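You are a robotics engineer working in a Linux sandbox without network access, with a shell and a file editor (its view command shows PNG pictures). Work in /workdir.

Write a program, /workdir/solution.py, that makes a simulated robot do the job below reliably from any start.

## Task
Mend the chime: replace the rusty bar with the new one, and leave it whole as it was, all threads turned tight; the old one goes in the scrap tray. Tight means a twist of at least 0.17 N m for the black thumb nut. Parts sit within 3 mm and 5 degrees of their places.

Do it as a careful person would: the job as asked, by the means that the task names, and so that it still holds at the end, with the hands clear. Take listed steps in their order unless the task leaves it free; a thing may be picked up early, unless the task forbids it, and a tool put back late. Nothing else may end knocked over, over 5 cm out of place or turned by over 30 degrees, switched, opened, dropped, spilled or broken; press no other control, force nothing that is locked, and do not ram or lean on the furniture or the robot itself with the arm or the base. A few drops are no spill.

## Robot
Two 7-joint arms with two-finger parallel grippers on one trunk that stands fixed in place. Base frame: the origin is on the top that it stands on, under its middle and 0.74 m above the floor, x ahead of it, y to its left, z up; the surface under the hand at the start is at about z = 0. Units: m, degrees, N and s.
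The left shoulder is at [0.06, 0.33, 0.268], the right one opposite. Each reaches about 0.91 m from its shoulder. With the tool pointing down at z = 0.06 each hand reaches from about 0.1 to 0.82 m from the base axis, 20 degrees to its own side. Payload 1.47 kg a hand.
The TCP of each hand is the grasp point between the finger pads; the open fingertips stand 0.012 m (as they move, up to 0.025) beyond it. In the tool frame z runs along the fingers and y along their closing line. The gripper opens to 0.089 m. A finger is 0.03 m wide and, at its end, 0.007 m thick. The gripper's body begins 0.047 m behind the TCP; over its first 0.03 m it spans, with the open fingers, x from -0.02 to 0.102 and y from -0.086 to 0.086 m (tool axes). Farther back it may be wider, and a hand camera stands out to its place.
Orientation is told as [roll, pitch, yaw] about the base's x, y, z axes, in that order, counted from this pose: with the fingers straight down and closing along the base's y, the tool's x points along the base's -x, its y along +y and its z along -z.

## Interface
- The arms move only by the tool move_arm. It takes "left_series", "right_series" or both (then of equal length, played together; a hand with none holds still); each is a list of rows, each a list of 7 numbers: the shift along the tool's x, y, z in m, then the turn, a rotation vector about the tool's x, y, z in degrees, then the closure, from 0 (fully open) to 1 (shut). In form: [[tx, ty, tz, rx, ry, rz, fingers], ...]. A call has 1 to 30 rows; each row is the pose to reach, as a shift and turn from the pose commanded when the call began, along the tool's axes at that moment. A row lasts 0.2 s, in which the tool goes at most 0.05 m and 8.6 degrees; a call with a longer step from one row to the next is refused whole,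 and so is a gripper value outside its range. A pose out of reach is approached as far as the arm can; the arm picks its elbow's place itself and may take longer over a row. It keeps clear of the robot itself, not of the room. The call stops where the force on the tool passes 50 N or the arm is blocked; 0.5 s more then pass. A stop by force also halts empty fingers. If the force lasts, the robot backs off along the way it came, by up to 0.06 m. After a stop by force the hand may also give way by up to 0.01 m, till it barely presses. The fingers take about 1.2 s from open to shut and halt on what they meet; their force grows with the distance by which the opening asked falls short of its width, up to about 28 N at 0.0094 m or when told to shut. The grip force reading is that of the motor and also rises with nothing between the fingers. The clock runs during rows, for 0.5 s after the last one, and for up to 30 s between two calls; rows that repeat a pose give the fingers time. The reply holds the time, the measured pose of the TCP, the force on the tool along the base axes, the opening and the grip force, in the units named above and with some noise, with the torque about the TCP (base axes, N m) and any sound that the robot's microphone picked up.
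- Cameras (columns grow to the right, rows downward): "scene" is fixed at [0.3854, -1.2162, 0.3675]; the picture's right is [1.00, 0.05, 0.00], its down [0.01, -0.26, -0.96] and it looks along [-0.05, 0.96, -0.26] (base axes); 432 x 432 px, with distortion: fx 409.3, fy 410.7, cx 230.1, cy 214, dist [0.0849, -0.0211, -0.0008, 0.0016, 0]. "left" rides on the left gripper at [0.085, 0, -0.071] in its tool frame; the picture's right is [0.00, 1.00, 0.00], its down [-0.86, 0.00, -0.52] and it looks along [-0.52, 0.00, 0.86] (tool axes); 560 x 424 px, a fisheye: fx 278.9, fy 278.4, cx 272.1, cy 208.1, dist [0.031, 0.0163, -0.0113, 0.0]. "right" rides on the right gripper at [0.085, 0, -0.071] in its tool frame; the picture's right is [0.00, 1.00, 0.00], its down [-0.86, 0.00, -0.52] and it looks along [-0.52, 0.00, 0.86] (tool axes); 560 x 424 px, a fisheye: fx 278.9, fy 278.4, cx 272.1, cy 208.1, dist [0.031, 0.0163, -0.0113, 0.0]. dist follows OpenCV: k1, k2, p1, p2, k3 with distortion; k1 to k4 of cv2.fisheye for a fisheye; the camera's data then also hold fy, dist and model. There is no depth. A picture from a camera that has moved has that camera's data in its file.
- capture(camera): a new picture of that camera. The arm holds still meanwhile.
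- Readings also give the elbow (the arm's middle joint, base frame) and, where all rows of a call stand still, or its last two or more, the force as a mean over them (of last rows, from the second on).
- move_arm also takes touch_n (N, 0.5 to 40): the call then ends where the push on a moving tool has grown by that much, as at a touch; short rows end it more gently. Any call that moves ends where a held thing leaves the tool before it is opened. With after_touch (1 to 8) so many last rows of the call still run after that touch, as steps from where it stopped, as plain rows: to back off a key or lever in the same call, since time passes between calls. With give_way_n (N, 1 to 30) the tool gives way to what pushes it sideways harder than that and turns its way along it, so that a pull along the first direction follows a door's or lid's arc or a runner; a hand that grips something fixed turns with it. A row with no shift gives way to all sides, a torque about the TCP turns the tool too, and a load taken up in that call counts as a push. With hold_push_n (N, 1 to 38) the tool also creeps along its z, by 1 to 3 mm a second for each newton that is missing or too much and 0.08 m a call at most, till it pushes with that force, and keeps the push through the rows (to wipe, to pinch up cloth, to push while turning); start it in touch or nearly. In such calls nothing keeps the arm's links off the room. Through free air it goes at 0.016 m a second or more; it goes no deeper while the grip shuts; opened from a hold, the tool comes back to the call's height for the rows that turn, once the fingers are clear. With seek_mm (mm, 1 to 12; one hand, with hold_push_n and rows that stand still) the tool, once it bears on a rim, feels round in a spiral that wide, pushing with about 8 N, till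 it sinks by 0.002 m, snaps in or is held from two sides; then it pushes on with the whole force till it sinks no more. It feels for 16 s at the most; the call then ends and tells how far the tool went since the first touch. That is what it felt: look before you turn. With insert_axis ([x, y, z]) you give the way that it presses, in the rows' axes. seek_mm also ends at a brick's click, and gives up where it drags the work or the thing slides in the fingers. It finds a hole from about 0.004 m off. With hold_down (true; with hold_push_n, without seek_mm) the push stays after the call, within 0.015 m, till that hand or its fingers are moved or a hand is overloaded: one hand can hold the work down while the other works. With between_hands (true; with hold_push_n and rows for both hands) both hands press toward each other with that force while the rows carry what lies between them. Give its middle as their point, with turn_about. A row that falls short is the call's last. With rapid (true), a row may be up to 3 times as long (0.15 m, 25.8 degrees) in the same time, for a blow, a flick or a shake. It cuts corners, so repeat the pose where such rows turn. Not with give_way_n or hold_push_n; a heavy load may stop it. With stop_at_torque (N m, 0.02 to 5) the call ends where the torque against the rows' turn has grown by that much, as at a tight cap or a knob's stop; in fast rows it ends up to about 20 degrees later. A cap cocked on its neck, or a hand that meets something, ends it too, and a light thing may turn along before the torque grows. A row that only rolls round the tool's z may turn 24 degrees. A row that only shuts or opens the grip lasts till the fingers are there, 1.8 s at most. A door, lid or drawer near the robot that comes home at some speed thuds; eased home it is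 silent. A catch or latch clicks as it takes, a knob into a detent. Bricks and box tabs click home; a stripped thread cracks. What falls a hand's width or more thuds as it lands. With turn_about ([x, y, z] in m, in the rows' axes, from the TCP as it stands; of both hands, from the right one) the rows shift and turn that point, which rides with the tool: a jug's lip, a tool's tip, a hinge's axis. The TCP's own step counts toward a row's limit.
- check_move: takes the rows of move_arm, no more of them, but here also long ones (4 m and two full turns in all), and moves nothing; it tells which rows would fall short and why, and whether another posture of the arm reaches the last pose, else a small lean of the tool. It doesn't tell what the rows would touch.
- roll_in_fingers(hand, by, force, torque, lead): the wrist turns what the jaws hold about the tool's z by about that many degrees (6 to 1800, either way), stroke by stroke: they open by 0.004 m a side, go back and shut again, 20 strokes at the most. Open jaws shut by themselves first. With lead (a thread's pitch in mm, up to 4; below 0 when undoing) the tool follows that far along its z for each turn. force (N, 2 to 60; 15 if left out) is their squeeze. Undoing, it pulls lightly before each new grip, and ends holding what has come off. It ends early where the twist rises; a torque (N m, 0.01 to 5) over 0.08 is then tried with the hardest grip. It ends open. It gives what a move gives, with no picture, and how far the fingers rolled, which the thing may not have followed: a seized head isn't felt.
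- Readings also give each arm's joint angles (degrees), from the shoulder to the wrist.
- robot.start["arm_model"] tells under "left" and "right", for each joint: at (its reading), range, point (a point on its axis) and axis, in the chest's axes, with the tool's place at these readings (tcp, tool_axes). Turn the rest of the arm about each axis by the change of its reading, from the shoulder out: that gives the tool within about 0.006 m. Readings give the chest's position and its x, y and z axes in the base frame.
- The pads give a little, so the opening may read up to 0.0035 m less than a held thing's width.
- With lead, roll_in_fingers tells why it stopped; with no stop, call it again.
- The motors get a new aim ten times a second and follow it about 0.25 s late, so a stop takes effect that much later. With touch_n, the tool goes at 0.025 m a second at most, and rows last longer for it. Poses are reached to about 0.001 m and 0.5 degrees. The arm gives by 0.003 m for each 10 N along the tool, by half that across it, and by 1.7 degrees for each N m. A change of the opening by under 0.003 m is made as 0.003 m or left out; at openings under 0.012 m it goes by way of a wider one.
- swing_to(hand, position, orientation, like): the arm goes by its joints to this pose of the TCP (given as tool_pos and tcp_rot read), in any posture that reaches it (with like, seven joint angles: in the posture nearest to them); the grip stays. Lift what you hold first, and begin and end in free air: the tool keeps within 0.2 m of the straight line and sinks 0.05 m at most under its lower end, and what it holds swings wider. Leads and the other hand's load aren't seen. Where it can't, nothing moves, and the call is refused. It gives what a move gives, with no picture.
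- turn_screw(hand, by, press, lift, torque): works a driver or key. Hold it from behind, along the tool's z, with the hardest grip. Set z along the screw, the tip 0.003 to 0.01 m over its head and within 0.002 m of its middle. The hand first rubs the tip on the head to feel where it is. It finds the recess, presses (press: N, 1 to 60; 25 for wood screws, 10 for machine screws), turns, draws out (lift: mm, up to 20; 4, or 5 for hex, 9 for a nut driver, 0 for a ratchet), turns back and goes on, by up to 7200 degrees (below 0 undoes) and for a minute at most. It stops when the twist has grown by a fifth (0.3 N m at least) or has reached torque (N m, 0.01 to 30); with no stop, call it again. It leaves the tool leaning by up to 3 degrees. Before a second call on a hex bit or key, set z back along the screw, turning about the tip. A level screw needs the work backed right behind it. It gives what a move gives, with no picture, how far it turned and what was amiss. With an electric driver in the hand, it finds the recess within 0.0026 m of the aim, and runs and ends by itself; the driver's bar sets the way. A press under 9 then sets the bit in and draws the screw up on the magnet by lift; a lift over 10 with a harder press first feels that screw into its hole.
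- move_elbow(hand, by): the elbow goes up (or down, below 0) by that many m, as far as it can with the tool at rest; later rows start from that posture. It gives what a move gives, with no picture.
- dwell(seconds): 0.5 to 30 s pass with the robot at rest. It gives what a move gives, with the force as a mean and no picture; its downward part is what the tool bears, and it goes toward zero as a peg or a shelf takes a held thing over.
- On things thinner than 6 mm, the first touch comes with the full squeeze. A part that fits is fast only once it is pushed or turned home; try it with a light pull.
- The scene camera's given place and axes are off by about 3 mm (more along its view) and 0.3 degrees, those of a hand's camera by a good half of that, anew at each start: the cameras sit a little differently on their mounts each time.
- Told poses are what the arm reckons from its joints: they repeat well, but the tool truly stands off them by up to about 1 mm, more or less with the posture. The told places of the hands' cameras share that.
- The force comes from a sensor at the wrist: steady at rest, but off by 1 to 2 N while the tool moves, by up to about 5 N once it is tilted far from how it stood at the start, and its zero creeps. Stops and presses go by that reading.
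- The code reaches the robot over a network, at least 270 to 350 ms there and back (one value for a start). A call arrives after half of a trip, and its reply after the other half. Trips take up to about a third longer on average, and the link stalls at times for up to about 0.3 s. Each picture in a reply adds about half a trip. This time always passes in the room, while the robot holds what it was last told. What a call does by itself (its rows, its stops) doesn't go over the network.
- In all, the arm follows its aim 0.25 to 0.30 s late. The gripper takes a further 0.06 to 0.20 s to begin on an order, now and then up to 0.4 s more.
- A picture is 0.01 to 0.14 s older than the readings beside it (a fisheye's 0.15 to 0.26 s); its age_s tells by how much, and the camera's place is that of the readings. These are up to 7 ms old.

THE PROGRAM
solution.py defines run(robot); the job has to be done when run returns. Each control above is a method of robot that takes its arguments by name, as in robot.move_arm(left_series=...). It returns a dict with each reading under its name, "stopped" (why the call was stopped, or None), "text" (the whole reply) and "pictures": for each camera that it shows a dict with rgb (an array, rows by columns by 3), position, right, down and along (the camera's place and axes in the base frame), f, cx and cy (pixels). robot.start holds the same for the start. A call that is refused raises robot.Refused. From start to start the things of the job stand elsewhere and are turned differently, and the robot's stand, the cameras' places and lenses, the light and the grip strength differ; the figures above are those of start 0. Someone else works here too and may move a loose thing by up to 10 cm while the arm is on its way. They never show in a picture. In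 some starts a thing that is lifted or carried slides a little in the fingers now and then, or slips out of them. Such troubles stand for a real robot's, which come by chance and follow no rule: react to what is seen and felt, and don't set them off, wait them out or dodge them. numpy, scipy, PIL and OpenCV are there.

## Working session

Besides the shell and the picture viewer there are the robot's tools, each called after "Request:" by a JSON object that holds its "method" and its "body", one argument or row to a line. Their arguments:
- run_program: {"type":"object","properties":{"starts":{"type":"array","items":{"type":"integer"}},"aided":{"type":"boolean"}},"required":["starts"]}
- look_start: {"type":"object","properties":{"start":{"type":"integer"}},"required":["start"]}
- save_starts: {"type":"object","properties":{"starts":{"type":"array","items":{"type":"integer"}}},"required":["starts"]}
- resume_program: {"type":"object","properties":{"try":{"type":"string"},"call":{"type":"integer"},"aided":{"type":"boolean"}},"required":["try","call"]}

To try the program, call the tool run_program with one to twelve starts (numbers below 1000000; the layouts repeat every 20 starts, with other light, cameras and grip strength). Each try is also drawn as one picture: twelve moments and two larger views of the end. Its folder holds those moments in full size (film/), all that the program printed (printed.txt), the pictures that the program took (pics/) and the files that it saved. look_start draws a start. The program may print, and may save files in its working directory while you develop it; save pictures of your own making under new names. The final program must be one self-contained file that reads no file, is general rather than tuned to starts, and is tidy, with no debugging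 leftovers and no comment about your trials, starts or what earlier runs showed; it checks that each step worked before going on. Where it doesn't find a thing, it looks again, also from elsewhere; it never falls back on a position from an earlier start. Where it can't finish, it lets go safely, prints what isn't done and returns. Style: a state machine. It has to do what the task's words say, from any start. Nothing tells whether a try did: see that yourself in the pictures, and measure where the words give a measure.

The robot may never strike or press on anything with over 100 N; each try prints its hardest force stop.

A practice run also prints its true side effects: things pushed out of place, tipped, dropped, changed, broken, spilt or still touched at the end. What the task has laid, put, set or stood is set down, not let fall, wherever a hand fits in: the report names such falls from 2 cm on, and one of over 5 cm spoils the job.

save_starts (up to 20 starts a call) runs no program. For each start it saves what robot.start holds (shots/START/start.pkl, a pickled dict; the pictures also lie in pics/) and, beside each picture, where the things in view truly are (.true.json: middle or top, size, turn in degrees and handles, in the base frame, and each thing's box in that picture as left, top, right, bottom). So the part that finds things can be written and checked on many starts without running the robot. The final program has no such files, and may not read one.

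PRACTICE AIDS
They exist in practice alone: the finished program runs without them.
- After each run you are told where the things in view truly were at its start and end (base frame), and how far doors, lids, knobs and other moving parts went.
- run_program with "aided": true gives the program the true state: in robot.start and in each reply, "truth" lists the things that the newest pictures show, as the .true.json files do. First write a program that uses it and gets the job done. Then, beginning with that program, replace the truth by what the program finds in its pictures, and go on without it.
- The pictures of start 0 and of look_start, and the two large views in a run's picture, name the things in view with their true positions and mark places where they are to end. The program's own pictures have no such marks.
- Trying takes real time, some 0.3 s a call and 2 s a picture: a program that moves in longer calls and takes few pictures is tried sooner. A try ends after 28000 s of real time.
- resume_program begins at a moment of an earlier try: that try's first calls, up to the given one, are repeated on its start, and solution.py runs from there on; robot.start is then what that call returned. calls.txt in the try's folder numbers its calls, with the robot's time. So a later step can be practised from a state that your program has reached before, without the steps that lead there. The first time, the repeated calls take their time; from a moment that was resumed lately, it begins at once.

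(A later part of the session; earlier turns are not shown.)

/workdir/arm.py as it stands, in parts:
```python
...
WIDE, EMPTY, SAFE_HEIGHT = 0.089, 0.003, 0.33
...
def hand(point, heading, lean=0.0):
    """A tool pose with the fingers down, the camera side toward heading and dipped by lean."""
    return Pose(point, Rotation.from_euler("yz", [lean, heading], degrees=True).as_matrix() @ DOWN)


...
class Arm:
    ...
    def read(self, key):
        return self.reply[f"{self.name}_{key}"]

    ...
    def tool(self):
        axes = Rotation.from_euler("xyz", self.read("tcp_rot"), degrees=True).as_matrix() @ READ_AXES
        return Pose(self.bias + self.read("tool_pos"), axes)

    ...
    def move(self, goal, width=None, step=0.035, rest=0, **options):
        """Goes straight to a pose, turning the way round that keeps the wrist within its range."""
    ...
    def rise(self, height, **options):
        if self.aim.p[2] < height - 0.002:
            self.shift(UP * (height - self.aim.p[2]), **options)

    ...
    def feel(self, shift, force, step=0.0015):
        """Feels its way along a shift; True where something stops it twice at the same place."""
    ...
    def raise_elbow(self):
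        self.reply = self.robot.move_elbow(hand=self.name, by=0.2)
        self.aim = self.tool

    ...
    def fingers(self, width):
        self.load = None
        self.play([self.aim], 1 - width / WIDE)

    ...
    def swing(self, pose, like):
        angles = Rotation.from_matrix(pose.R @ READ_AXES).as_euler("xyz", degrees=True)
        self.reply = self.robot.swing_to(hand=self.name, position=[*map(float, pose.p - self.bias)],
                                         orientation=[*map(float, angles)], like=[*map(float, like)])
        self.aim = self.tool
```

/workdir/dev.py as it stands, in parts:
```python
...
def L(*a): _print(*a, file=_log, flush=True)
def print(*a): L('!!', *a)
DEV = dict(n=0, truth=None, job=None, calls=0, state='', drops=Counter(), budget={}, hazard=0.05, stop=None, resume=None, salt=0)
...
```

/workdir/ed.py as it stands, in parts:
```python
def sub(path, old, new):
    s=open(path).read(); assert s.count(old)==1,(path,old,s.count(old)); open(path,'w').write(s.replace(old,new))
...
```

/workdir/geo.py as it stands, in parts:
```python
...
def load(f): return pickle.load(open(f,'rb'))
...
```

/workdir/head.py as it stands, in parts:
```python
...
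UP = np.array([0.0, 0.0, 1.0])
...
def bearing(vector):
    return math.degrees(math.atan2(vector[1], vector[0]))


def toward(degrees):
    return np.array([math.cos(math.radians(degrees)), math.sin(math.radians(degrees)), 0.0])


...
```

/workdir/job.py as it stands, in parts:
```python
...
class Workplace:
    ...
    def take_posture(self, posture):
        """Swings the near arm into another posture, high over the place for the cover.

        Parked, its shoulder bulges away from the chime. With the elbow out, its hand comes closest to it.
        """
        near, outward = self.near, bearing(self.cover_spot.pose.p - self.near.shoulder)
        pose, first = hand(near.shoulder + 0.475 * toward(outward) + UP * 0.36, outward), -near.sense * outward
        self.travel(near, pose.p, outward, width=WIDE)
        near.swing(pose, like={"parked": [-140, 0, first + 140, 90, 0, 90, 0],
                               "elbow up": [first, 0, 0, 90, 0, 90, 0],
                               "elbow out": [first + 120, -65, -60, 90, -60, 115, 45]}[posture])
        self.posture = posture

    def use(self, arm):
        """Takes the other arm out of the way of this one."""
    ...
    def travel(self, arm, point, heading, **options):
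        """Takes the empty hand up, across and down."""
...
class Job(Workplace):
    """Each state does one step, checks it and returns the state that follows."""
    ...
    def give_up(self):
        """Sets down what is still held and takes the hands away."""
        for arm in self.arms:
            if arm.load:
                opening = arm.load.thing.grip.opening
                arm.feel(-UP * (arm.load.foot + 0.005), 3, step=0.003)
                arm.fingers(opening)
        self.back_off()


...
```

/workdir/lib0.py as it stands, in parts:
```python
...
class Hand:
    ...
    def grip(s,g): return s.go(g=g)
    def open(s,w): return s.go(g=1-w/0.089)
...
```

```bash
cd /workdir && cat see.py shapes.py
```

```text
# ---------------------------------------------------------------- pictures

CAMERA = Pose([0.085, 0.0, -0.071], [[0.0, -0.85607, -0.51687], [1.0, 0.0, 0.0], [0.0, -0.51687, 0.85607]])

# Ranges of log(R/G) and of log(B/G), taken against the green of the table.
HUES = {
    "green": ((-0.30, 0.14), (-0.35, 0.20)),
    "wood": ((0.41, 0.84), (-1.70, -0.06)),
    "pale": ((0.15, 0.44), (-0.10, 0.45)),
    "steel": ((0.15, 0.44), (-0.05, 0.45)),
    "brass": ((0.25, 0.60), (-3.00, -0.25)),
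    "rust": ((0.79, 1.35), (-4.00, -0.45)),
    "red": ((1.15, 6.00), (-0.45, 3.00)),
}


def ramp(x, low, high):
    return np.clip((x - low) / (high - low), 0.0, 1.0)


def within(x, low, high, soft):
    return ramp(np.minimum(x - low, high - x), -soft, soft)


def sample(image, pixels):
    """Values of an image at pixel places of shape (rows, columns, 2); zero outside."""
    return cv2.remap(image, np.ascontiguousarray(pixels, np.float32), None, cv2.INTER_LINEAR)


class View:
    """One picture of a hand's fisheye camera, with the fingers and the hand masked out."""

    def __init__(self, picture, mount, opening):
        self.lens, self.mount = picture, mount
        self.told = Pose(picture["position"],
                         np.column_stack([picture["right"], picture["down"], picture["along"]]))
        self.tool = self.told.then(CAMERA.inverse())
        self.rgb = cv2.GaussianBlur(picture["rgb"].astype(np.float32), (0, 0), 0.6)
        logs = np.log(self.rgb + 2.0)
        tone = np.dstack([logs[..., 0] - logs[..., 1], logs[..., 2] - logs[..., 1],
                          np.log(self.rgb.mean(axis=2) + 2.0)])
        table = (tone[..., 0] < -0.15) & (tone[..., 1] < 0.05) & (self.rgb[..., 1] > 40)
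        self.tone = tone - (np.median(tone[table], axis=0) if table.sum() > 500
                            else np.float32([-0.3, -0.2, 4.6]))
        self.maps = {}
        self.clear = np.ones(self.rgb.shape[:2], np.float32)
        self.mask_hand(opening)

    @property
    def camera(self):
        return self.told.nudged(self.mount)

    def project(self, points, camera=None):
        x, y, z = np.moveaxis((camera or self.camera).into(points), -1, 0)
        off = np.hypot(x, y) + 1e-12
        angle = np.arctan2(off, z)
        bent = angle * np.polyval([*self.lens["dist"][3::-1], 1.0], np.minimum(angle, 1.2) ** 2)
        return np.stack([self.lens["cx"] + self.lens["f"] * x * bent / off,
                         self.lens["cy"] + self.lens["fy"] * y * bent / off], axis=-1)

    def mask(self, points, margin=3):
        """Leaves the outline of these base-frame points out of all later searches."""
        hull = cv2.convexHull(np.round(self.project(points)).astype(np.int32))
        cv2.fillConvexPoly(self.clear, hull, 0.0)
        cv2.polylines(self.clear, [hull], True, 0.0, 2 * margin)

    def mask_hand(self, opening):
        rows, columns = np.indices(self.clear.shape)
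        off = np.hypot(columns - self.lens["cx"], rows - self.lens["cy"])
        self.clear[off > 1.06 * self.lens["f"]] = 0.0
        self.clear[int(self.project(self.tool.out([0.028, 0.0, -0.047]))[1]):] = 0.0
        self.clear[:2] = self.clear[:, :2] = self.clear[:, -2:] = 0.0
        gap = opening / 2
        tip = 0.025 - 0.013 * (opening / 0.089) ** 3
        pad = [(x, gap + y, tip - z) for x in (-0.015, 0.015)
               for y, z in ((0, 0), (0.007, 0), (0, 0.045), (0.018, 0.045))]
        link = [(x, y, z) for x in (-0.016, 0.016) for y, z in
                ((gap + 0.004, tip - 0.04), (gap + 0.02, tip - 0.04), (gap + 0.045, -0.045),
                 (gap + 0.045, -0.06), (gap + 0.004, -0.06))]
        for side in (-1, 1):
            for piece in (pad, link):
                self.mask(self.tool.out(np.array(piece) * [1, side, 1]), margin=2)

    def likeness(self, kind, points):
        """From -1 (unlike) to 1 (like this kind) at a grid of base-frame points; 0 where unseen."""
        pixels = self.project(points)
        return (2 * np.clip(sample(self[kind], pixels), 0, 1) - 1) * sample(self.clear, pixels)

    def __getitem__(self, kind):
        """How much each pixel looks like this kind of surface."""
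        if kind not in self.maps:
            red, blue, light = np.moveaxis(self.tone, -1, 0)
            if kind == "shade":
                value = -2.0 * light
            elif kind == "black":
                value = 0.3 - 2.0 * light - 2.0 * np.hypot(red - 0.3, blue - 0.2)
            else:
                value = within(red, *HUES[kind][0], 0.05) * within(blue, *HUES[kind][1], 0.1)
                if kind in ("pale", "steel"):
                    value *= ramp(light, -0.7, -0.3)
            self.maps[kind] = np.ascontiguousarray(value, np.float32)
        return self.maps[kind]


# ---------------------------------------------------------------- shapes

class Part:
    """An upright block or cylinder, or a flat mark, told from its surroundings by its kind."""

    def __init__(self, kind, half, heights, middle=(0.0, 0.0), bevel=0.0, fine=False, step=0.004):
        self.kind, self.heights, self.bevel, self.fine = kind, heights, bevel, fine
        self.middle, self.round = np.array([*middle, np.mean(heights)]), np.isscalar(half)
        if self.round:
            count = max(12, round(2 * math.pi * half / step))
            self.outward = sides = np.array([toward(360.0 * k / count) for k in range(count)])
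            rim = plan = sides * half
        else:
            sides, rim, outward = np.array([toward(90 * k) for k in range(4)]), [], []
            for k, normal in enumerate(sides):
                length = half[1 - k % 2] - min(0.003, 0.15 * min(half)) - bevel
                count = max(1 if fine else 16, round(2 * length / step))
                for share in (2 * np.arange(count) + 1) / count - 1:
                    rim.append(normal * half[k % 2] + np.cross(UP, normal) * length * share)
                    outward.append(normal)
            self.outward, plan = np.array(outward), (sides + np.roll(sides, 1, axis=0)) * [*half, 0.0]
        self.rim = self.middle * FLAT + rim
        self.corners = np.vstack([plan + at_height(self.middle, z) for z in heights])
        self.faces = np.vstack([sides, UP, -UP])
        self.bounds = (self.corners @ self.faces.T).max(axis=0) + 0.0005 * (1 - 2 * np.abs(self.faces[:, 2]))

    def outline(self, eye):
        """Points of the silhouette as the eye sees it, and the way that it runs at each."""
        side = np.sum((eye - self.rim) * self.outward, axis=1)
        low, high = self.heights[0] + self.bevel, self.heights[1] - self.bevel
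        points, ways = [], []
        for z, cap_shows in ((high, eye[2] > high), (low, eye[2] < low)):
            slant = np.arctan2(side, abs(eye[2] - z))[:, None]
            rounded = self.outward * (np.cos(slant) - 1) - UP * np.sign(eye[2] - z) * np.sin(slant)
            points.append((self.rim + UP * z + self.bevel * rounded)[(side > 0) != cap_shows])
            ways.append(np.cross(UP, self.outward)[(side > 0) != cap_shows])
        if self.round:
            flanks = self.rim[(side > 0) != np.roll(side > 0, 1)]
            for z in np.arange(low + 0.002, high - 0.001, 0.0025):
                points.append(flanks + UP * z)
                ways.append(np.tile(UP, (len(flanks), 1)))
        return np.vstack(points), np.vstack(ways)

    def depth(self, points):
        """How far under the part's top each point lies; 0 for those beside or over it."""
        inside = self.bounds - points @ self.faces.T
        return inside[:, -2] * (inside[:, :-1] > 0).all(axis=1)

    def hides(self, points, eye, behind=0.0):
        """Which points have this part before them, or no more than so far behind them."""
        if self.heights[0] == self.heights[1]:
            return np.zeros(len(points), bool)
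        rays = (eye - points) / np.linalg.norm(eye - points, axis=1)[:, None]
        rates = rays @ self.faces.T + 1e-12
        ends = (self.bounds - points @ self.faces.T) / rates
        return np.where(rates < 0, ends, -behind).max(axis=1) < np.where(rates > 0, ends, np.inf).min(axis=1)


def corners(shape):
    return np.vstack([part.corners for part in shape])


# ---------------------------------------------------------------- fitting shapes to pictures

Edges = namedtuple("Edges", "view points normals marks visible")


class Fit(namedtuple("Fit", "pose matched share doubt")):
    """A pose, the outline points that it matches, their share and the doubt (m) about its place."""

    @property
    def sound(self):
        return self.share > 0.55 and self.doubt < 0.0015


FREE, SET, TILT = 0.02, 1e-5, 0.2
ON_TOP = (FREE, FREE, 0.0005, 0.002, 0.002, TILT)
ON_TABLE = (FREE, FREE, SET, 0.002, 0.002, TILT)
ANY_WAY = (FREE, FREE, FREE, TILT, TILT, TILT)
MOUNT_PLAY = (0.002, 0.002, 0.005, 0.004, 0.004, 0.004)


def find_edges(view, shape, pose, reach):
    """Looks across the shape's expected outline, up to reach pixels, for the true one."""
    eye = pose.into(view.camera.p)
    offsets = np.arange(-reach - 2.5, reach + 2.6, 0.5)
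    points, normals, marks, visible = [], [], [], 0
    for part in shape:
        if part.kind is None or (part.fine and reach > 4):
            continue
        rim, ways = part.outline(eye)
        here = view.project(pose.out(rim))
        seen = sample(view.clear, here[None])[0] > 0.99
        for other in shape:
            if other is not part:
                seen &= ~other.hides(rim, eye, behind=0.03 * (other.kind == part.kind))
        if not seen.any():
            continue
        rim, here = rim[seen], here[seen]
        along = view.project(pose.out(rim + 1e-4 * ways[seen])) - here
        along /= np.linalg.norm(along, axis=1)[:, None]
        normal = along[:, ::-1] * [1, -1]
        outward = view.project(pose.out(rim + 0.01 * (rim - part.middle))) - here
        normal *= np.sign(np.sum(outward * normal, axis=1))[:, None]
        line = here[:, None] + offsets[:, None] * normal[:, None]
        colour = sum(sample(view.rgb, line + k * along[:, None]) for k in (-1, 0, 1)) / 3
        likeness = sample(view[part.kind], line)
        slope = np.linalg.norm(colour[:, 2:] - colour[:, :-2], axis=2)[:, 3:-3]
        left, peak, right = slope[:, :-2], slope[:, 1:-1], slope[:, 2:]
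        drop = likeness[:, 1:-9] - likeness[:, 9:-1]
        if part.kind == "steel":
            shade = sample(view["shade"], line)
            drop = np.maximum(drop, likeness[:, 1:-9] * np.minimum(2 * np.abs(shade[:, 1:-9] - shade[:, 9:-1]), 0.7))
        good = (peak >= left) & (peak > right) & (peak > 1.5) & (drop > 0.3) \
            & (sample(view.clear, line)[:, 5:-5] > 0.99)
        score = good * np.sqrt(peak) * np.minimum(drop, 1.0) / (1 + (offsets[5:-5] / reach) ** 2)
        best = np.arange(len(rim)), score.argmax(axis=1)
        bend = np.minimum(left[best] - 2 * peak[best] + right[best], -1e-6)
        shift = offsets[5:-5][best[1]] + 0.25 * (left[best] - right[best]) / bend
        hit = good[best]
        points.append(rim[hit])
        normals.append(normal[hit])
        marks.append((here + shift[:, None] * normal)[hit])
        visible += len(rim)
    if not points:
        return Edges(view, np.zeros((0, 3)), np.zeros((0, 2)), np.zeros((0, 2)), 0)
    return Edges(view, np.vstack(points), np.vstack(normals), np.vstack(marks), visible)


def fit(views, shape, guess, play=ON_TOP, reaches=(10, 6, 3, 2), axes=np.eye(3), calibrate=False):
    """Moves the shape, within its play along these axes, until its outline lies on the edges seen.

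    With calibrate, the camera's seat on the hand is corrected as well.
    """
    mount, frame = views[0].mount, Pose(guess.p, axes)
    attitude = frame.sees(guess)
    scale = np.array([*play, *MOUNT_PLAY] if calibrate else play)
    state = np.concatenate([np.zeros(6), mount])[:len(scale)] / scale

    def placed(state):
        return frame.nudged((state * scale)[:6]).then(attitude)

    def misses(state):
        pose, seat = placed(state), (state * scale)[6:] if calibrate else mount
        return np.concatenate([
            np.sum((e.view.project(pose.out(e.points), e.view.told.nudged(seat)) - e.marks) * e.normals, axis=1)
            for e in edges])

    for reach in reaches:
        edges = [find_edges(view, shape, placed(state), reach) for view in views]
        for width in (reach / 2, reach / 3, reach / 4, reach / 4):
            miss = misses(state)
            slopes = np.column_stack([(misses(state + 1e-3 * unit) - miss) / 1e-3
                                      for unit in np.eye(len(state))])
            weight = 1 / (1 + (miss / width) ** 2) ** 2
            stiffness = slopes.T @ (slopes * weight[:, None]) + np.eye(len(state))
            state = state - np.linalg.solve(stiffness, slopes.T @ (weight * miss) + state)
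        if calibrate:
            mount[:] = (state * scale)[6:]
    spread = np.linalg.inv(stiffness)[:2, :2] * np.outer(scale[:2], scale[:2])
    matched = np.sum(np.abs(misses(state)) < 1.0)
    return Fit(placed(state), matched, matched / max(1, sum(e.visible for e in edges)),
               math.sqrt(np.linalg.eigvalsh(spread)[-1]))


class Patch(namedtuple("Patch", "kind z half middle hole weight", defaults=((0.0, 0.0), (0.0, 0.0), 1.0))):
    """A level rectangle, less its hole, that shows a kind of surface (or, weighted below 0, does not)."""

    def holds(self, plan):
        off = np.abs(plan - self.middle)
        return (off < self.half).all(axis=-1) & ~(off < self.hole).all(axis=-1)

    def points(self):
        shares = np.arange(300)[:, None] * [0.7548777, 0.5698403] % 1
        plan = (2 * shares - 1) * self.half + self.middle
        return np.insert(plan[self.holds(plan)][:120], 2, self.z, axis=1)


def seek(views, pattern, around, radius, foot=0.0, grain=0.003, yaws=range(0, 180, 5), count=3):
    """The level poses near a place at which a pattern of coloured patches matches best."""
    size = max(np.hypot(*np.add(patch.half, np.abs(patch.middle))) for patch in pattern)
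    inner, border = round(radius / grain), math.ceil(size / grain)
    line = np.arange(-inner - border, inner + border + 1) * grain
    grid = np.dstack([*np.meshgrid(line, line), np.zeros((len(line),) * 2)]) + at_height(around, foot)
    plans = [np.mean([view.likeness(patch.kind, grid + UP * patch.z) for view in views], axis=0)
             for patch in pattern]
    stencil = np.dstack(np.meshgrid(line[inner:-inner], line[inner:-inner]))
    scores = np.zeros((len(yaws), 2 * inner + 1, 2 * inner + 1))
    for score, yaw in zip(scores, yaws):
        for patch, plan in zip(pattern, plans):
            inside = patch.holds(stencil @ Pose.level(UP, yaw).R[:2, :2]).astype(np.float32)
            score += patch.weight * cv2.matchTemplate(plan, inside, cv2.TM_CCORR) / inside.sum()
    scores /= sum(abs(patch.weight) for patch in pattern)
    found, apart = [], max(2, round(0.02 / grain))
    for _ in range(count):
        turn, row, column = np.unravel_index(scores.argmax(), scores.shape)
        if scores[turn, row, column] < 0.35:
            break
        found.append((Pose.level(grid[row + border, column + border], yaws[turn]), scores[turn, row, column]))
        scores[:, max(0, row - apart):row + apart + 1, max(0, column - apart):column + apart + 1] = -1
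    return found


def climb(views, pattern, guess, spread):
    """Shifts and tilts a pattern from a guess to where it matches best (the cross-entropy method)."""
    random, samples = np.random.default_rng(0), [patch.points() for patch in pattern]
    middle, scatter = np.zeros(6), np.diag(spread) ** 2
    for _ in range(16):
        changes = random.multivariate_normal(middle, scatter, 150)
        turns = Rotation.from_rotvec(-changes[:, 3:]).as_matrix()
        scores = sum(patch.weight * view.likeness(patch.kind, guess.out(points @ turns + changes[:, None, :3]))
                     .mean(axis=1) for patch, points in zip(pattern, samples) for view in views)
        best = changes[np.argsort(scores)[-20:]]
        middle, scatter = best.mean(axis=0), 0.7 * np.cov(best.T) + 0.3 * scatter
    return guess.nudged(middle)


# ---------------------------------------------------------------- the things of the job
# Each has its origin in the middle of its foot and its x (called u) along its length.

Thing = namedtuple("Thing", "name shape pattern grain yaws play grip", defaults=(None, None, None, ON_TOP, None))
# height: of the TCP over the foot; across: the hand's heading against the length;
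# clear: how high the foot is carried over the chime; play: how it may shift in the fingers
Grip = namedtuple("Grip", "height length width opening across clear play")

LEDGE, SEAT, STUD_TOP, CARD_REST, TRAY_FLOOR = 0.018, 0.050, 0.061, 0.0172, 0.004
STUD_U, BAR_V, BAR_THICK = 0.0455, 0.046, 0.004
NUT_RADIUS, NUT_HEAD = 0.0125, 0.011
HALF_TURN = range(0, 180, 5)


def cover_shape(foot):
    top = foot + 0.06
    return [Part("pale", (0.1045, 0.0755), (foot, top), step=0.005),
            Part("wood", (0.02, 0.06), (top, top + 0.018), bevel=0.003),
            *(Part("shade", (0.0014, 0.05), (top + 0.0004,) * 2, (side * (0.04 + 0.009 * k), 0.0),
                   fine=True, step=0.02) for side in (-1, 1) for k in range(7))]


def cover_pattern(foot):
    return [Patch("pale", foot + 0.06, (0.1, 0.072), hole=(0.03, 0.08)),
            Patch("wood", foot + 0.078, (0.018, 0.058)),
            Patch("pale", 0.0, (0.19, 0.13), hole=(0.15, 0.1), weight=-0.5)]


def open_chime(brass_v):
    """The chime without its cover; the parts that come off only hide what lies behind them."""
    shape = [BOARD,
             Part("pale", (0.1005, 0.0713), (LEDGE, 0.0246), bevel=0.002),
             Part("brass", (0.086, 0.014), (SEAT, SEAT + BAR_THICK), (0.0, brass_v)),
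             Part(None, (0.077, 0.015), (SEAT, SEAT + BAR_THICK), (0.0, -brass_v)),
             *(Part(None, (0.083, 0.02), (0.024, 0.042), (0.0, v)) for v in (-BAR_V, BAR_V)),
             Part(None, (0.025, 0.026), (0.024, 0.046)),
             *(Part("black" if v == brass_v else None, NUT_RADIUS, (0.06, 0.07), (u, v), bevel=0.0005)
               for u in (-STUD_U, STUD_U) for v in (-BAR_V, BAR_V))]
    pattern = [Patch("brass", SEAT + BAR_THICK, (0.085, 0.013), (0.0, brass_v), weight=0.5),
               Patch("wood", LEDGE, (0.148, 0.088), hole=(0.104, 0.09)),
               Patch("wood", LEDGE, (0.17, 0.11), hole=(0.153, 0.093), weight=-1.0)]
    return Thing("chime", shape, pattern, 0.004, range(0, 360, 5))


def bar(name, kind, opening):
    return Thing(name, [Part(kind, (0.076, 0.014), (0.0, BAR_THICK), step=0.005)],
                 [Patch(kind, BAR_THICK, (0.075, 0.013)),
                  Patch(kind, BAR_THICK, (0.09, 0.026), hole=(0.079, 0.017), weight=-1.0)],
                 0.002, range(0, 180, 4), ON_TOP,
                 Grip(0.0185, 0.152, 0.028, opening, 0, 0.078, (0.003, 0.001, 0.003, 0.01, 0.05, 0.01)))


BOARD = Part("wood", (0.15, 0.09), (0.0, LEDGE), bevel=0.003, step=0.006)
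CLOSED_CHIME = Thing("chime", [BOARD, *cover_shape(LEDGE)], cover_pattern(LEDGE), 0.004, HALF_TURN)
COVER = Thing("cover", cover_shape(0.0), cover_pattern(0.0), 0.004, HALF_TURN, ON_TOP,
              Grip(0.0855, 0.1, 0.04, 0.07, 90, 0.087, (0.003, 0.003, 0.006, 0.05, 0.05, 0.05)))
OLD_BAR, NEW_BAR = bar("rusty bar", "rust", 0.037), bar("new bar", "steel", 0.046)
NUT = Thing("thumb nut",
            [Part("black", NUT_RADIUS, (0.006, 0.016), bevel=0.0005, step=0.002),
             Part("black", 0.0075, (0.0, 0.007), bevel=0.0005, step=0.002),
             *(Part("shade", 0.0032, (z, z), fine=True, step=0.0013) for z in (0.0, 0.016))],
            [Patch("black", NUT_HEAD, (0.009, 0.009)),
             Patch("black", NUT_HEAD, (0.022, 0.022), hole=(0.015, 0.015), weight=-1.0)],
            0.0015, [0], ON_TABLE, Grip(0.0265, 0.0, 0.025, 0.038, 0, 0.074, (0.0002, 0.001, 0.003, SET, SET, SET)))
CARD = Thing("card rest", [Part(None, (0.06, 0.03), (-CARD_REST, 0.0))])  # its origin is that of the new bar
TRAY = Thing("scrap tray", [Part("red", (0.1, 0.055), (0.021, 0.025), bevel=0.002)],
             [Patch("red", 0.025, (0.098, 0.053)),
              Patch("red", 0.025, (0.12, 0.075), hole=(0.104, 0.059), weight=-1.0)], 0.004, HALF_TURN)


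def recognise(views, thing, around, radius, foot=0.0):
    """The best fit of a thing that stands level near a place at this height, or None."""
    fits = [(score, fit(views, thing.shape, guess, thing.play)) for view in views
            for guess, score in seek([view], thing.pattern, around, radius, foot, thing.grain, thing.yaws)]
    fits = [(score * found.share, found) for score, found in fits if found.sound]
    return max(fits, key=lambda pair: pair[0])[1] if fits else None


def nut_attitudes(pose):
    """The ways in which a nut may lie whose head is where that of this one is."""
    yield pose
    for tilt in (0, 180, 25, 50, 90, 135):
        for way in range(0, 360, 45) if tilt % 180 else [0]:
            axes = Rotation.from_euler("yz", [tilt, way], degrees=True).as_matrix()
            yield Pose(pose.out(UP * NUT_HEAD) - NUT_HEAD * axes[:, 2], axes)


def refit(views, thing, guess):
    """The best fit of a thing at any tilt, from a rough guess."""
    if thing is NUT:
        fits = (fit(views, NUT.shape, pose, ANY_WAY, (5, 3)) for pose in nut_attitudes(guess))
        return fit(views, NUT.shape, max(fits, key=lambda found: found.matched).pose, ANY_WAY, (3, 2))
    found = fit(views, thing.shape, guess, ANY_WAY, (12, 6, 3, 2))
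    roll = math.atan2(*found.pose.R[2, 1:])
    if thing is not COVER and abs(roll) < 0.22:  # a bar's shaded side passes for a slight roll
        return found._replace(pose=found.pose.nudged([0.0, 0.0, -0.014 * abs(roll), -roll, 0.0, 0.0]))
    return found


def locate(views, thing, around, radius):
    """The best fit of a thing that lies near a place at any height and tilt, or None."""
    seeds = [seed for foot in np.arange(0.0, 0.07, 0.012)
             for seed in seek(views, thing.pattern, around, radius, foot, thing.grain, thing.yaws)]
    spread = (0.004, 0.004, 0.008, SET, SET, SET) if thing is NUT else (0.01, 0.006, 0.012, 0.3, 0.2, 0.1)
    guesses = []
    for guess, _ in sorted(seeds, key=lambda seed: -seed[1]):
        if all(np.linalg.norm(guess.p - other.p) > 0.02 for other in guesses):
            guesses.append(guess)
    fits = [refit(views, thing, climb(views, thing.pattern, guess, spread)) for guess in guesses[:3]]
    fits = [found for found in fits if found.sound and (found.share > 0.7 or thing is NUT)
            and Item(thing, found.pose).foot > -0.006]
    return max(fits, key=lambda found: found.matched, default=None)
```

```bash
cd /workdir; ls runs | tail -30; cat kin.py
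```

```text
031_start14
031_start15
031_start19
031_start9
032_start11
032_start13
032_start14
032_start16
032_start17
032_start19
032_start5
032_start9
033_start13
034_start13
034_start14
034_start16
034_start19
034_start3
034_start5
034_start8
034_start9
035_start13
036_start10
036_start13
036_start14
036_start2
036_start5
036_start6
036_start8
036_start9
import numpy as np, pickle
from scipy.spatial.transform import Rotation as Rot
from scipy.optimize import least_squares
from lib0 import rpy, unrpy
S=pickle.load(open('/workdir/shots/0/start.pkl','rb'))
def fk(side,q,pts=False):
    m=S['arm_model'][side]; R=np.eye(3); t=np.zeros(3); P=[]
    for a,p,ax,qi in zip(m['at'],m['point'],m['axis'],q):
        p=np.array(p); ax=np.array(ax); ax=ax/np.linalg.norm(ax)
        P.append(R@p+t+[0,0,0.268])
        Ri=Rot.from_rotvec(ax*np.radians(qi-a)).as_matrix()
        t=R@(p-Ri@p)+t; R=R@Ri
    tcp=R@np.array(m['tcp'])+t+[0,0,0.268]; Rt=R@np.array(m['tool_axes']).T
    return (tcp,Rt,np.array(P)) if pts else (tcp,Rt)
def ik(side,p,R,q0,j3=0):
    def res(q):
        t,Rt=fk(side,q); return np.r_[(t-p)*1000,Rot.from_matrix(Rt@R.T).as_rotvec(degrees=True),(q[2]-j3)]
    r=least_squares(res,q0); return r.x,r.cost
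if __name__=='__main__':
    np.set_printoptions(precision=3,suppress=True)
    for side in ('right','left'):
        print(side,fk(side,[0,0,0,90,0,90,0],True))
    for z in (0.05,0.1,0.2,0.3):
      for r in (0.165,0.212,0.26):
        a=np.radians(38); p=np.array([0.06+r*np.cos(a),-0.33+r*np.sin(a),z])
        q,c=ik('right',p,rpy(0,0,225),[38,-40,0,150,0,60,0]); print(z,r,q.round(0),round(c,3),fk('right',q,True)[2][3])
```

```bash
cd /workdir && cat > jt.py <<'EOF'
# near-arm joint trace in given states: jt.py state[,state] RUNDIR...
import re,sys
states=sys.argv[1].split(',')
for r in sys.argv[2:]:
    out=[];last=None;st=''
    for l in open(f'runs/{r}/log.txt'):
        if l.startswith('=='): st=l.split()[1]
        m=re.match(r'  [.*] (\d+) (\w) \S+ \[\s*(\S+)\s+(\S+)\s+(\S+)\].* J \[(.*?)\](.*)',l)
        if m and st in states and m.group(2)==('l' if int(r.split('start')[1])%20==19 else 'r'):
            u,v,z=map(float,m.group(3,4,5)); J=eval('['+m.group(6)+']')
            if last is None or abs(u-last[0])+abs(v-last[1])+abs(z-last[3])>40 or abs(J[2]-last[2])>12 or 'out of reach' in l:
                out.append(f"{m.group(1)}({u:.0f},{v:.0f},{z:.0f}):{J[0]},{J[1]},{J[2]}|{J[6]}{'!' if 'out of reach' in l else ''}"); last=(u,v,J[2],z)
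    print(r,' '.join(out[:22]))
EOF
python jt.py close_cover 036_start9 036_start10 036_start13 036_start14 036_start2; echo; python jt.py lay_cover_aside 036_start9 036_start10 036_start13 036_start14
```

```text
036_start9 498(459,-209,360):-140,6,98|4 499(460,-209,360):-97,0,51|0 500(228,-31,358):-62,-43,33|-78 501(228,-31,173):-59,-42,46|-80 502(-2,-1,173):-20,-82,47|-51 504(229,-31,174):-60,-42,46|-81 506(463,-207,175):-86,6,40|-85 509(463,-207,126):-88,12,43|-82 512(464,-207,86):-85,17,40|-78 517(463,-206,128):-87,11,42|-83 519(229,-33,126):-59,-35,50|-79 520(229,-32,175):-58,-41,44|-79 522(-1,-2,171):-19,-80,47|-50 528(-1,-1,118):-19,-84,59|-53 530(-0,-2,118):-19,-85,59|-53! 531(-0,-2,118):-19,-85,59|-53! 532(-0,-2,118):-19,-85,59|-53! 533(-0,-2,118):-19,-85,59|-53! 534(-0,-2,118):-19,-85,59|-53! 535(-0,-2,118):-19,-85,59|-53! 536(-0,-2,118):-19,-85,59|-53! 537(-0,-2,118):-19,-85,59|-53!
036_start10 465(452,-211,360):-136,8,97|6 466(452,-211,360):-90,0,45|0 467(230,-29,359):-58,-40,32|-76 468(230,-29,174):-56,-38,44|-78 469(0,2,173):-18,-78,46|-50 471(231,-30,174):-57,-38,44|-78 473(519,-213,176):-79,20,39|-79 476(520,-212,127):-77,24,36|-77 479(520,-212,87):-75,28,34|-75 484(520,-213,129):-78,24,37|-77 486(230,-29,128):-56,-32,49|-77 487(230,-29,174):-55,-38,43|-78 489(-0,1,171):-17,-77,46|-50 495(-1,0,118):-18,-82,59|-53 497(-1,1,118):-18,-82,59|-53! 498(-1,1,118):-18,-82,59|-53! 499(-1,1,118):-18,-82,59|-53! 500(-1,1,118):-18,-82,59|-53! 501(-1,1,118):-18,-82,59|-53! 502(-1,1,118):-18,-82,59|-53! 503(-1,1,118):-18,-82,59|-53! 504(-1,1,118):-18,-82,59|-53!
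036_start13 534(453,-218,360):-140,4,97|3 535(453,-219,360):-74,0,28|0 536(229,-30,360):-46,-37,24|-71 537(230,-29,175):-45,-34,34|-72 538(-1,1,175):-11,-74,42|-45 540(230,-29,176):-45,-33,34|-72 542(457,-216,176):-63,5,18|-89 545(457,-215,126):-63,9,17|-88 550(458,-216,86):-66,14,20|-85 555(458,-216,128):-66,10,21|-87 557(229,-28,128):-45,-27,36|-71 558(229,-28,174):-43,-32,32|-71 560(-0,1,172):-10,-72,42|-44 566(-1,1,117):-9,-68,51|-45 576(-0,0,143):6,-59,33|-32
036_start14 689(507,-215,360):-139,4,96|3 690(507,-215,360):-95,0,48|0 691(228,-30,359):-55,-51,29|-76 692(229,-31,175):-51,-53,44|-79 693(-2,-1,175):-14,-89,49|-43 695(229,-31,175):-52,-53,43|-79 697(507,-213,176):-86,5,41|-86 700(507,-213,125):-87,12,42|-82 703(508,-214,85):-85,17,39|-78 708(508,-213,128):-86,11,41|-83 710(228,-32,127):-50,-47,48|-78 711(228,-32,174):-50,-52,42|-77 713(-2,-2,173):-12,-87,49|-42 719(-1,-1,117):11,-65,47|-26
036_start2 454(458,-214,360):-133,7,93|6 455(459,-214,359):-67,0,21|0 456(229,-30,359):-41,-36,21|-67 457(230,-30,176):-40,-32,29|-68 458(-0,0,175):-8,-70,40|-41 460(230,-30,175):-40,-32,29|-68 462(462,-215,175):-57,5,12|-89 465(461,-214,126):-57,9,11|-89 468(461,-214,86):-56,13,10|-88 473(461,-215,127):-56,9,10|-89 475(230,-29,128):-39,-26,31|-67 476(230,-29,173):-38,-32,28|-67 478(-0,1,172):-7,-69,40|-41 482(0,1,118):-5,-65,49|-41 492(0,1,144):6,-59,34|-31

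036_start9 62(228,-29,194):-13,-29,3|-56 64(-2,0,179):9,-60,26|-28 69(-1,-1,139):11,-57,29|-28 78(229,-30,176):-14,-28,4|-56 79(229,-30,128):-14,-22,5|-56 81(453,-222,131):-29,8,-16|-93 85(453,-222,86):-30,13,-16|-95 89(453,-222,136):-29,8,-16|-93
036_start10 62(229,-29,194):-3,-29,-5|-51 64(-0,1,180):17,-58,19|-22 69(-1,1,138):18,-54,22|-22 78(230,-29,178):-4,-28,-5|-52 79(230,-29,129):-4,-22,-5|-52 81(518,-209,132):-23,21,-24|-97 85(518,-208,86):-24,25,-22|-98 89(518,-209,136):-23,20,-23|-96
036_start13 61(229,-29,194):-13,-29,4|-56 63(-1,1,179):9,-60,26|-29 68(-0,-0,139):11,-57,29|-29 77(230,-30,177):-14,-28,4|-56 78(229,-30,129):-14,-22,4|-56 80(454,-223,133):-29,9,-17|-93 84(454,-222,86):-30,14,-16|-95 88(454,-222,137):-29,8,-17|-93
036_start14 62(230,-28,195):-8,-38,4|-51 64(1,2,179):17,-62,30|-19 69(1,-0,139):19,-60,34|-19 78(230,-28,177):-8,-37,4|-51 79(229,-28,129):-7,-32,5|-50 81(504,-220,132):-25,9,-21|-94 85(504,-221,87):-26,14,-20|-96 89(504,-221,136):-25,8,-21|-94
```

```bash
cd /workdir && grep -n " 49[6-9] r\| 50[01] r" runs/036_start9/log.txt | cut -c1-200; grep -n " 45[3-6] r" runs/036_start2/log.txt | cut -c1-200; cat > pr.py <<'EOF'


def run(robot):
    job = Job(robot)
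    near = job.arms[1]
    def show(tag): print(tag, near.reply['clock'], np.round(near.tool.p, 3), [int(x) for x in near.read('joint angles')], np.round(near.read('elbow'), 3), near.reply['stopped'], 'out of reach' in near.reply['text'])
    near.rise(0.36); show('up')
    outward = -45.0
    def pose(r): return hand(near.shoulder + r * toward(outward) + UP * 0.36, outward)
    first = -near.sense * outward
    for r, j2 in ((0.475, 0), (0.36, -25), (0.40, -15), (0.32, -30)):
        near.move(pose(0.475), rest=1)
        near.swing(pose(0.475), like=[-140, 0, first + 140, 90, 0, 90, 0]); show('parked')
        near.swing(pose(r), like=[first, j2, 0, 100, 0, 100, 0]); show(f'up {r}')
        near.move(pose(0.33), rest=1); show(' in')
        near.raise_elbow(); show(' raised')
EOF
cat head.py see.py shapes.py arm.py job.py pr.py > solution.py
```

```text
549:  . 498 r 1570.7 [ 459.1 -208.7  360.4] F [-0.2, -0.7, -0.5] Mz 0.0 w 0.0889 J [-140, 6, 98, 95, -6, 85, 4] 
550:  . 499 r 1573.8 [ 459.7 -209.1  360.2] F [-0.1, -0.2, -0.3] Mz 0.0 w 0.0889 J [-97, 0, 51, 95, 0, 84, 0] 
551:  . 500 r 1577.1 [227.6 -30.6 358.4] F [0.1, -0.8, -0.3] Mz 0.01 w 0.0889 J [-62, -43, 33, 124, 21, 94, -78] 
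552:  . 501 r 1579.2 [228.3 -31.3 173.1] F [-0.3, -0.8, -0.4] Mz 0.0 w 0.0889 J [-59, -42, 46, 151, 32, 64, -80] 
510:  . 454 r 1436.6 [ 458.1 -213.9  359.5] F [-0.5, -0.6, 0.2] Mz 0.02 w 0.0889 J [-133, 7, 93, 95, -7, 85, 6] 
511:  . 455 r 1439.6 [ 458.9 -213.9  359.2] F [-0.3, -0.4, 0.3] Mz 0.01 w 0.0889 J [-67, 0, 21, 95, 0, 84, 0] 
512:  . 456 r 1443.1 [229.3 -30.1 359.2] F [-0.7, -0.7, 0.3] Mz 0.02 w 0.0889 J [-41, -36, 21, 124, 12, 89, -67] 
```

Request:
{"method": "resume_program", "body": {
  "try": "032_start13",
  "call": 181
}}

```text
start 13: the program ran to its end; ended at 731 s after 21 calls; force stops 0; side effects: none; picture: runs/037_start13/film.png
truly, at the start (base frame, m): new bar middle [0.442, -0.324, 0.019], turned -22.0 degrees; chime cover middle [0.226, -0.198, 0.057], turned -45.0 degrees; scrap tray top [0.544, -0.552, 0.004], turned -45.0 degrees; scrap tray middle [0.544, -0.552, 0.013], turned -45.0 degrees; leaflet middle [0.611, -0.143, 0.133], turned -64.0 degrees; card rest middle [0.442, -0.324, 0.009], turned -22.0 degrees; door chime base middle [0.226, -0.198, 0.03], turned -45.0 degrees
truly, at the end (base frame, m): brass tone bar middle [0.26, -0.165, 0.052], turned -45.0 degrees; new bar middle [0.442, -0.324, 0.019], turned -22.0 degrees; black thumb nut middle [0.106, -0.142, 0.026], turned -103.0 degrees; black thumb nut middle [0.339, -0.264, 0.026], turned -107.0 degrees; black thumb nut middle [0.228, -0.133, 0.062], turned -45.0 degrees; black thumb nut middle [0.292, -0.197, 0.062], turned -45.0 degrees; chime cover middle [0.392, -0.675, 0.039], turned -45.0 degrees; rusty bar middle [0.195, -0.23, 0.052], turned -45.0 degrees; scrap tray top [0.544, -0.552, 0.004], turned -45.0 degrees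; scrap tray middle [0.544, -0.552, 0.013], turned -45.0 degrees; door chime base middle [0.227, -0.197, 0.03], turned -45.0 degrees
up 686.9 [ 0.544 -0.553  0.36 ] [-60, 15, 43, 80, -10, 88, 27] [ 0.147 -0.411  0.541] None False
parked 691.4 [ 0.396 -0.667  0.36 ] [-135, 5, 94, 95, -5, 85, 4] [ 0.078 -0.386  0.56 ] None False
up 0.475 694.4 [ 0.396 -0.666  0.36 ] [-69, 0, 24, 95, 0, 84, 0] [ 0.097 -0.366  0.561] None False
 in 696.6 [ 0.294 -0.563  0.36 ] [-67, -29, 16, 121, 8, 87, -8] [ 0.035 -0.23   0.547] None False
 raised 697.8 [ 0.294 -0.563  0.36 ] [-67, -29, 16, 121, 8, 87, -8] [ 0.035 -0.23   0.547] None True
parked 702.3 [ 0.396 -0.666  0.36 ] [-135, 6, 94, 95, -6, 85, 4] [ 0.078 -0.386  0.56 ] None False
up 0.36 705.3 [ 0.314 -0.585  0.36 ] [-43, -22, -1, 117, 0, 85, 0] [ 0.013 -0.287  0.559] None False
 in 706.8 [ 0.294 -0.563  0.36 ] [-43, -28, -1, 122, 0, 86, 0] [-0.009 -0.266  0.55 ] None False
 raised 708.1 [ 0.294 -0.563  0.36 ] [-43, -28, -1, 122, 0, 86, 0] [-0.009 -0.266  0.551] None True
parked 713.3 [ 0.396 -0.666  0.36 ] [-133, 5, 92, 95, -5, 85, 4] [ 0.08  -0.386  0.56 ] None False
up 0.4 716.5 [ 0.343 -0.613  0.36 ] [-31, -15, -11, 110, -3, 84, 3] [ 0.031 -0.325  0.564] None False
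 in 718.2 [ 0.293 -0.563  0.36 ] [-31, -28, -9, 121, -4, 86, 4] [-0.027 -0.287  0.55 ] None False
 raised 719.5 [ 0.294 -0.563  0.36 ] [-31, -28, -10, 121, -4, 86, 4] [-0.026 -0.288  0.55 ] None True
parked 725.0 [ 0.396 -0.666  0.36 ] [-133, 5, 92, 95, -5, 85, 4] [ 0.079 -0.386  0.56 ] None False
up 0.32 727.9 [ 0.286 -0.556  0.36 ] [-43, -30, -1, 123, 0, 86, 0] [-0.015 -0.26   0.548] None False
 in 729.2 [ 0.293 -0.564  0.36 ] [-43, -28, -1, 121, 0, 86, 0] [-0.008 -0.267  0.551] None False
 raised 730.5 [ 0.293 -0.563  0.36 ] [-43, -28, -1, 121, 0, 86, 0] [-0.008 -0.267  0.551] None True
```

```bash
cd /workdir && cat ed.py && mkdir -p vers/v4pre && cp head.py see.py shapes.py arm.py job.py vers/v4pre/ && cat > e7.py <<'EOF'
from ed import *
sub('job.py', '''        near, outward = self.near, bearing(self.cover_spot.pose.p - self.near.shoulder)
        pose, first = hand(near.shoulder + 0.475 * toward(outward) + UP * 0.36, outward), -near.sense * outward
        self.travel(near, pose.p, outward, width=WIDE)
        near.swing(pose, like={"parked": [-140, 0, first + 140, 90, 0, 90, 0],
                               "elbow up": [first, 0, 0, 90, 0, 90, 0],
                               "elbow out": [first + 120, -65, -60, 90, -60, 115, 45]}[posture])
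        self.posture = posture
''', '''        near, outward = self.near, bearing(self.cover_spot.pose.p - self.near.shoulder)
        point, first = near.shoulder + 0.475 * toward(outward) + UP * 0.36, -near.sense * outward
        drawn_in, joints = {"parked": (0.0, [-140, 0, first + 140, 90, 0, 90, 0]),
                            "elbow up": (0.135, [first, -26, 0, 120, 0, 86, 0]),
                            "elbow out": (0.0, [first + 120, -65, -60, 90, -60, 115, 45])}[posture]
        self.travel(near, point, outward, width=WIDE)
        near.swing(hand(point - drawn_in * toward(outward), outward), like=joints)
        self.posture = posture
''')
sub('job.py', '''                opening = arm.load.thing.grip.opening
                arm.feel(-UP * (arm.load.foot + 0.005), 3, step=0.003)
                arm.fingers(opening)
''', '''                opening = arm.load.thing.grip.opening
                with suppress(Setback):
                    arm.feel(-UP * (arm.load.foot + 0.005), 3, step=0.003)
                arm.fingers(opening)
''')
s = open('head.py').read()
open('head.py', 'w').write('''"""Mends the door chime.

The states of Job take the cover off, undo the two thumb nuts of the rusty bar, lay that bar in the
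scrap tray, seat the new one, turn all nuts tight and snap the cover on again. Things are found by
fitting their outlines to the pictures of the hand cameras. Each state checks its own result; after
a setback it is entered anew and looks again. Units are m, degrees, N and N m.
"""
''' + s)
EOF
python e7.py && ./build.sh && python - <<'EOF'
import ast,re,collections
src=open('/workdir/solution.py').read(); t=ast.parse(src)
names=set()
for n in ast.walk(t):
    if isinstance(n,(ast.FunctionDef,ast.ClassDef)): names.add(n.name)
    if isinstance(n,ast.Name) and isinstance(n.ctx,ast.Store): names.add(n.id)
    if isinstance(n,ast.Attribute) and isinstance(n.ctx,ast.Store): names.add(n.attr)
    if isinstance(n,ast.arg): names.add(n.arg)
print([n for n in names if len(re.findall(r'\b'+n+r'\b',src))<2])
print(max(len(l) for l in src.split('\n')))
EOF
python -m pyflakes solution.py 2>&1 | head
cat > c1.py <<'EOF'
DEV['salt'] = 3
def SETUP(job):
    kinds = ['lay_nut_aside', 'start_nut', 'scrap_old_bar', 'seat_new_bar', 'close_cover', 'lay_cover_aside']
    DEV['budget'] = {k: 1 for k in DEV['rng'].choice(kinds, 2, replace=False, p=[.2, .15, .1, .1, .3, .15])}; DEV['hazard'] = 0.06; L('budget', DEV['budget'])
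EOF
./build.sh dev.py c1.py
```

```text
def sub(path, old, new):
    s=open(path).read(); assert s.count(old)==1,(path,old,s.count(old)); open(path,'w').write(s.replace(old,new))
def between(path, a, b, new):
    s=open(path).read(); i=s.index(a); j=s.index(b,i) if b else len(s); open(path,'w').write(s[:i]+new+s[j:])
1354 solution.py
['run', '__getitem__']
117
python3.13: No module named pyflakes
1467 solution.py
```

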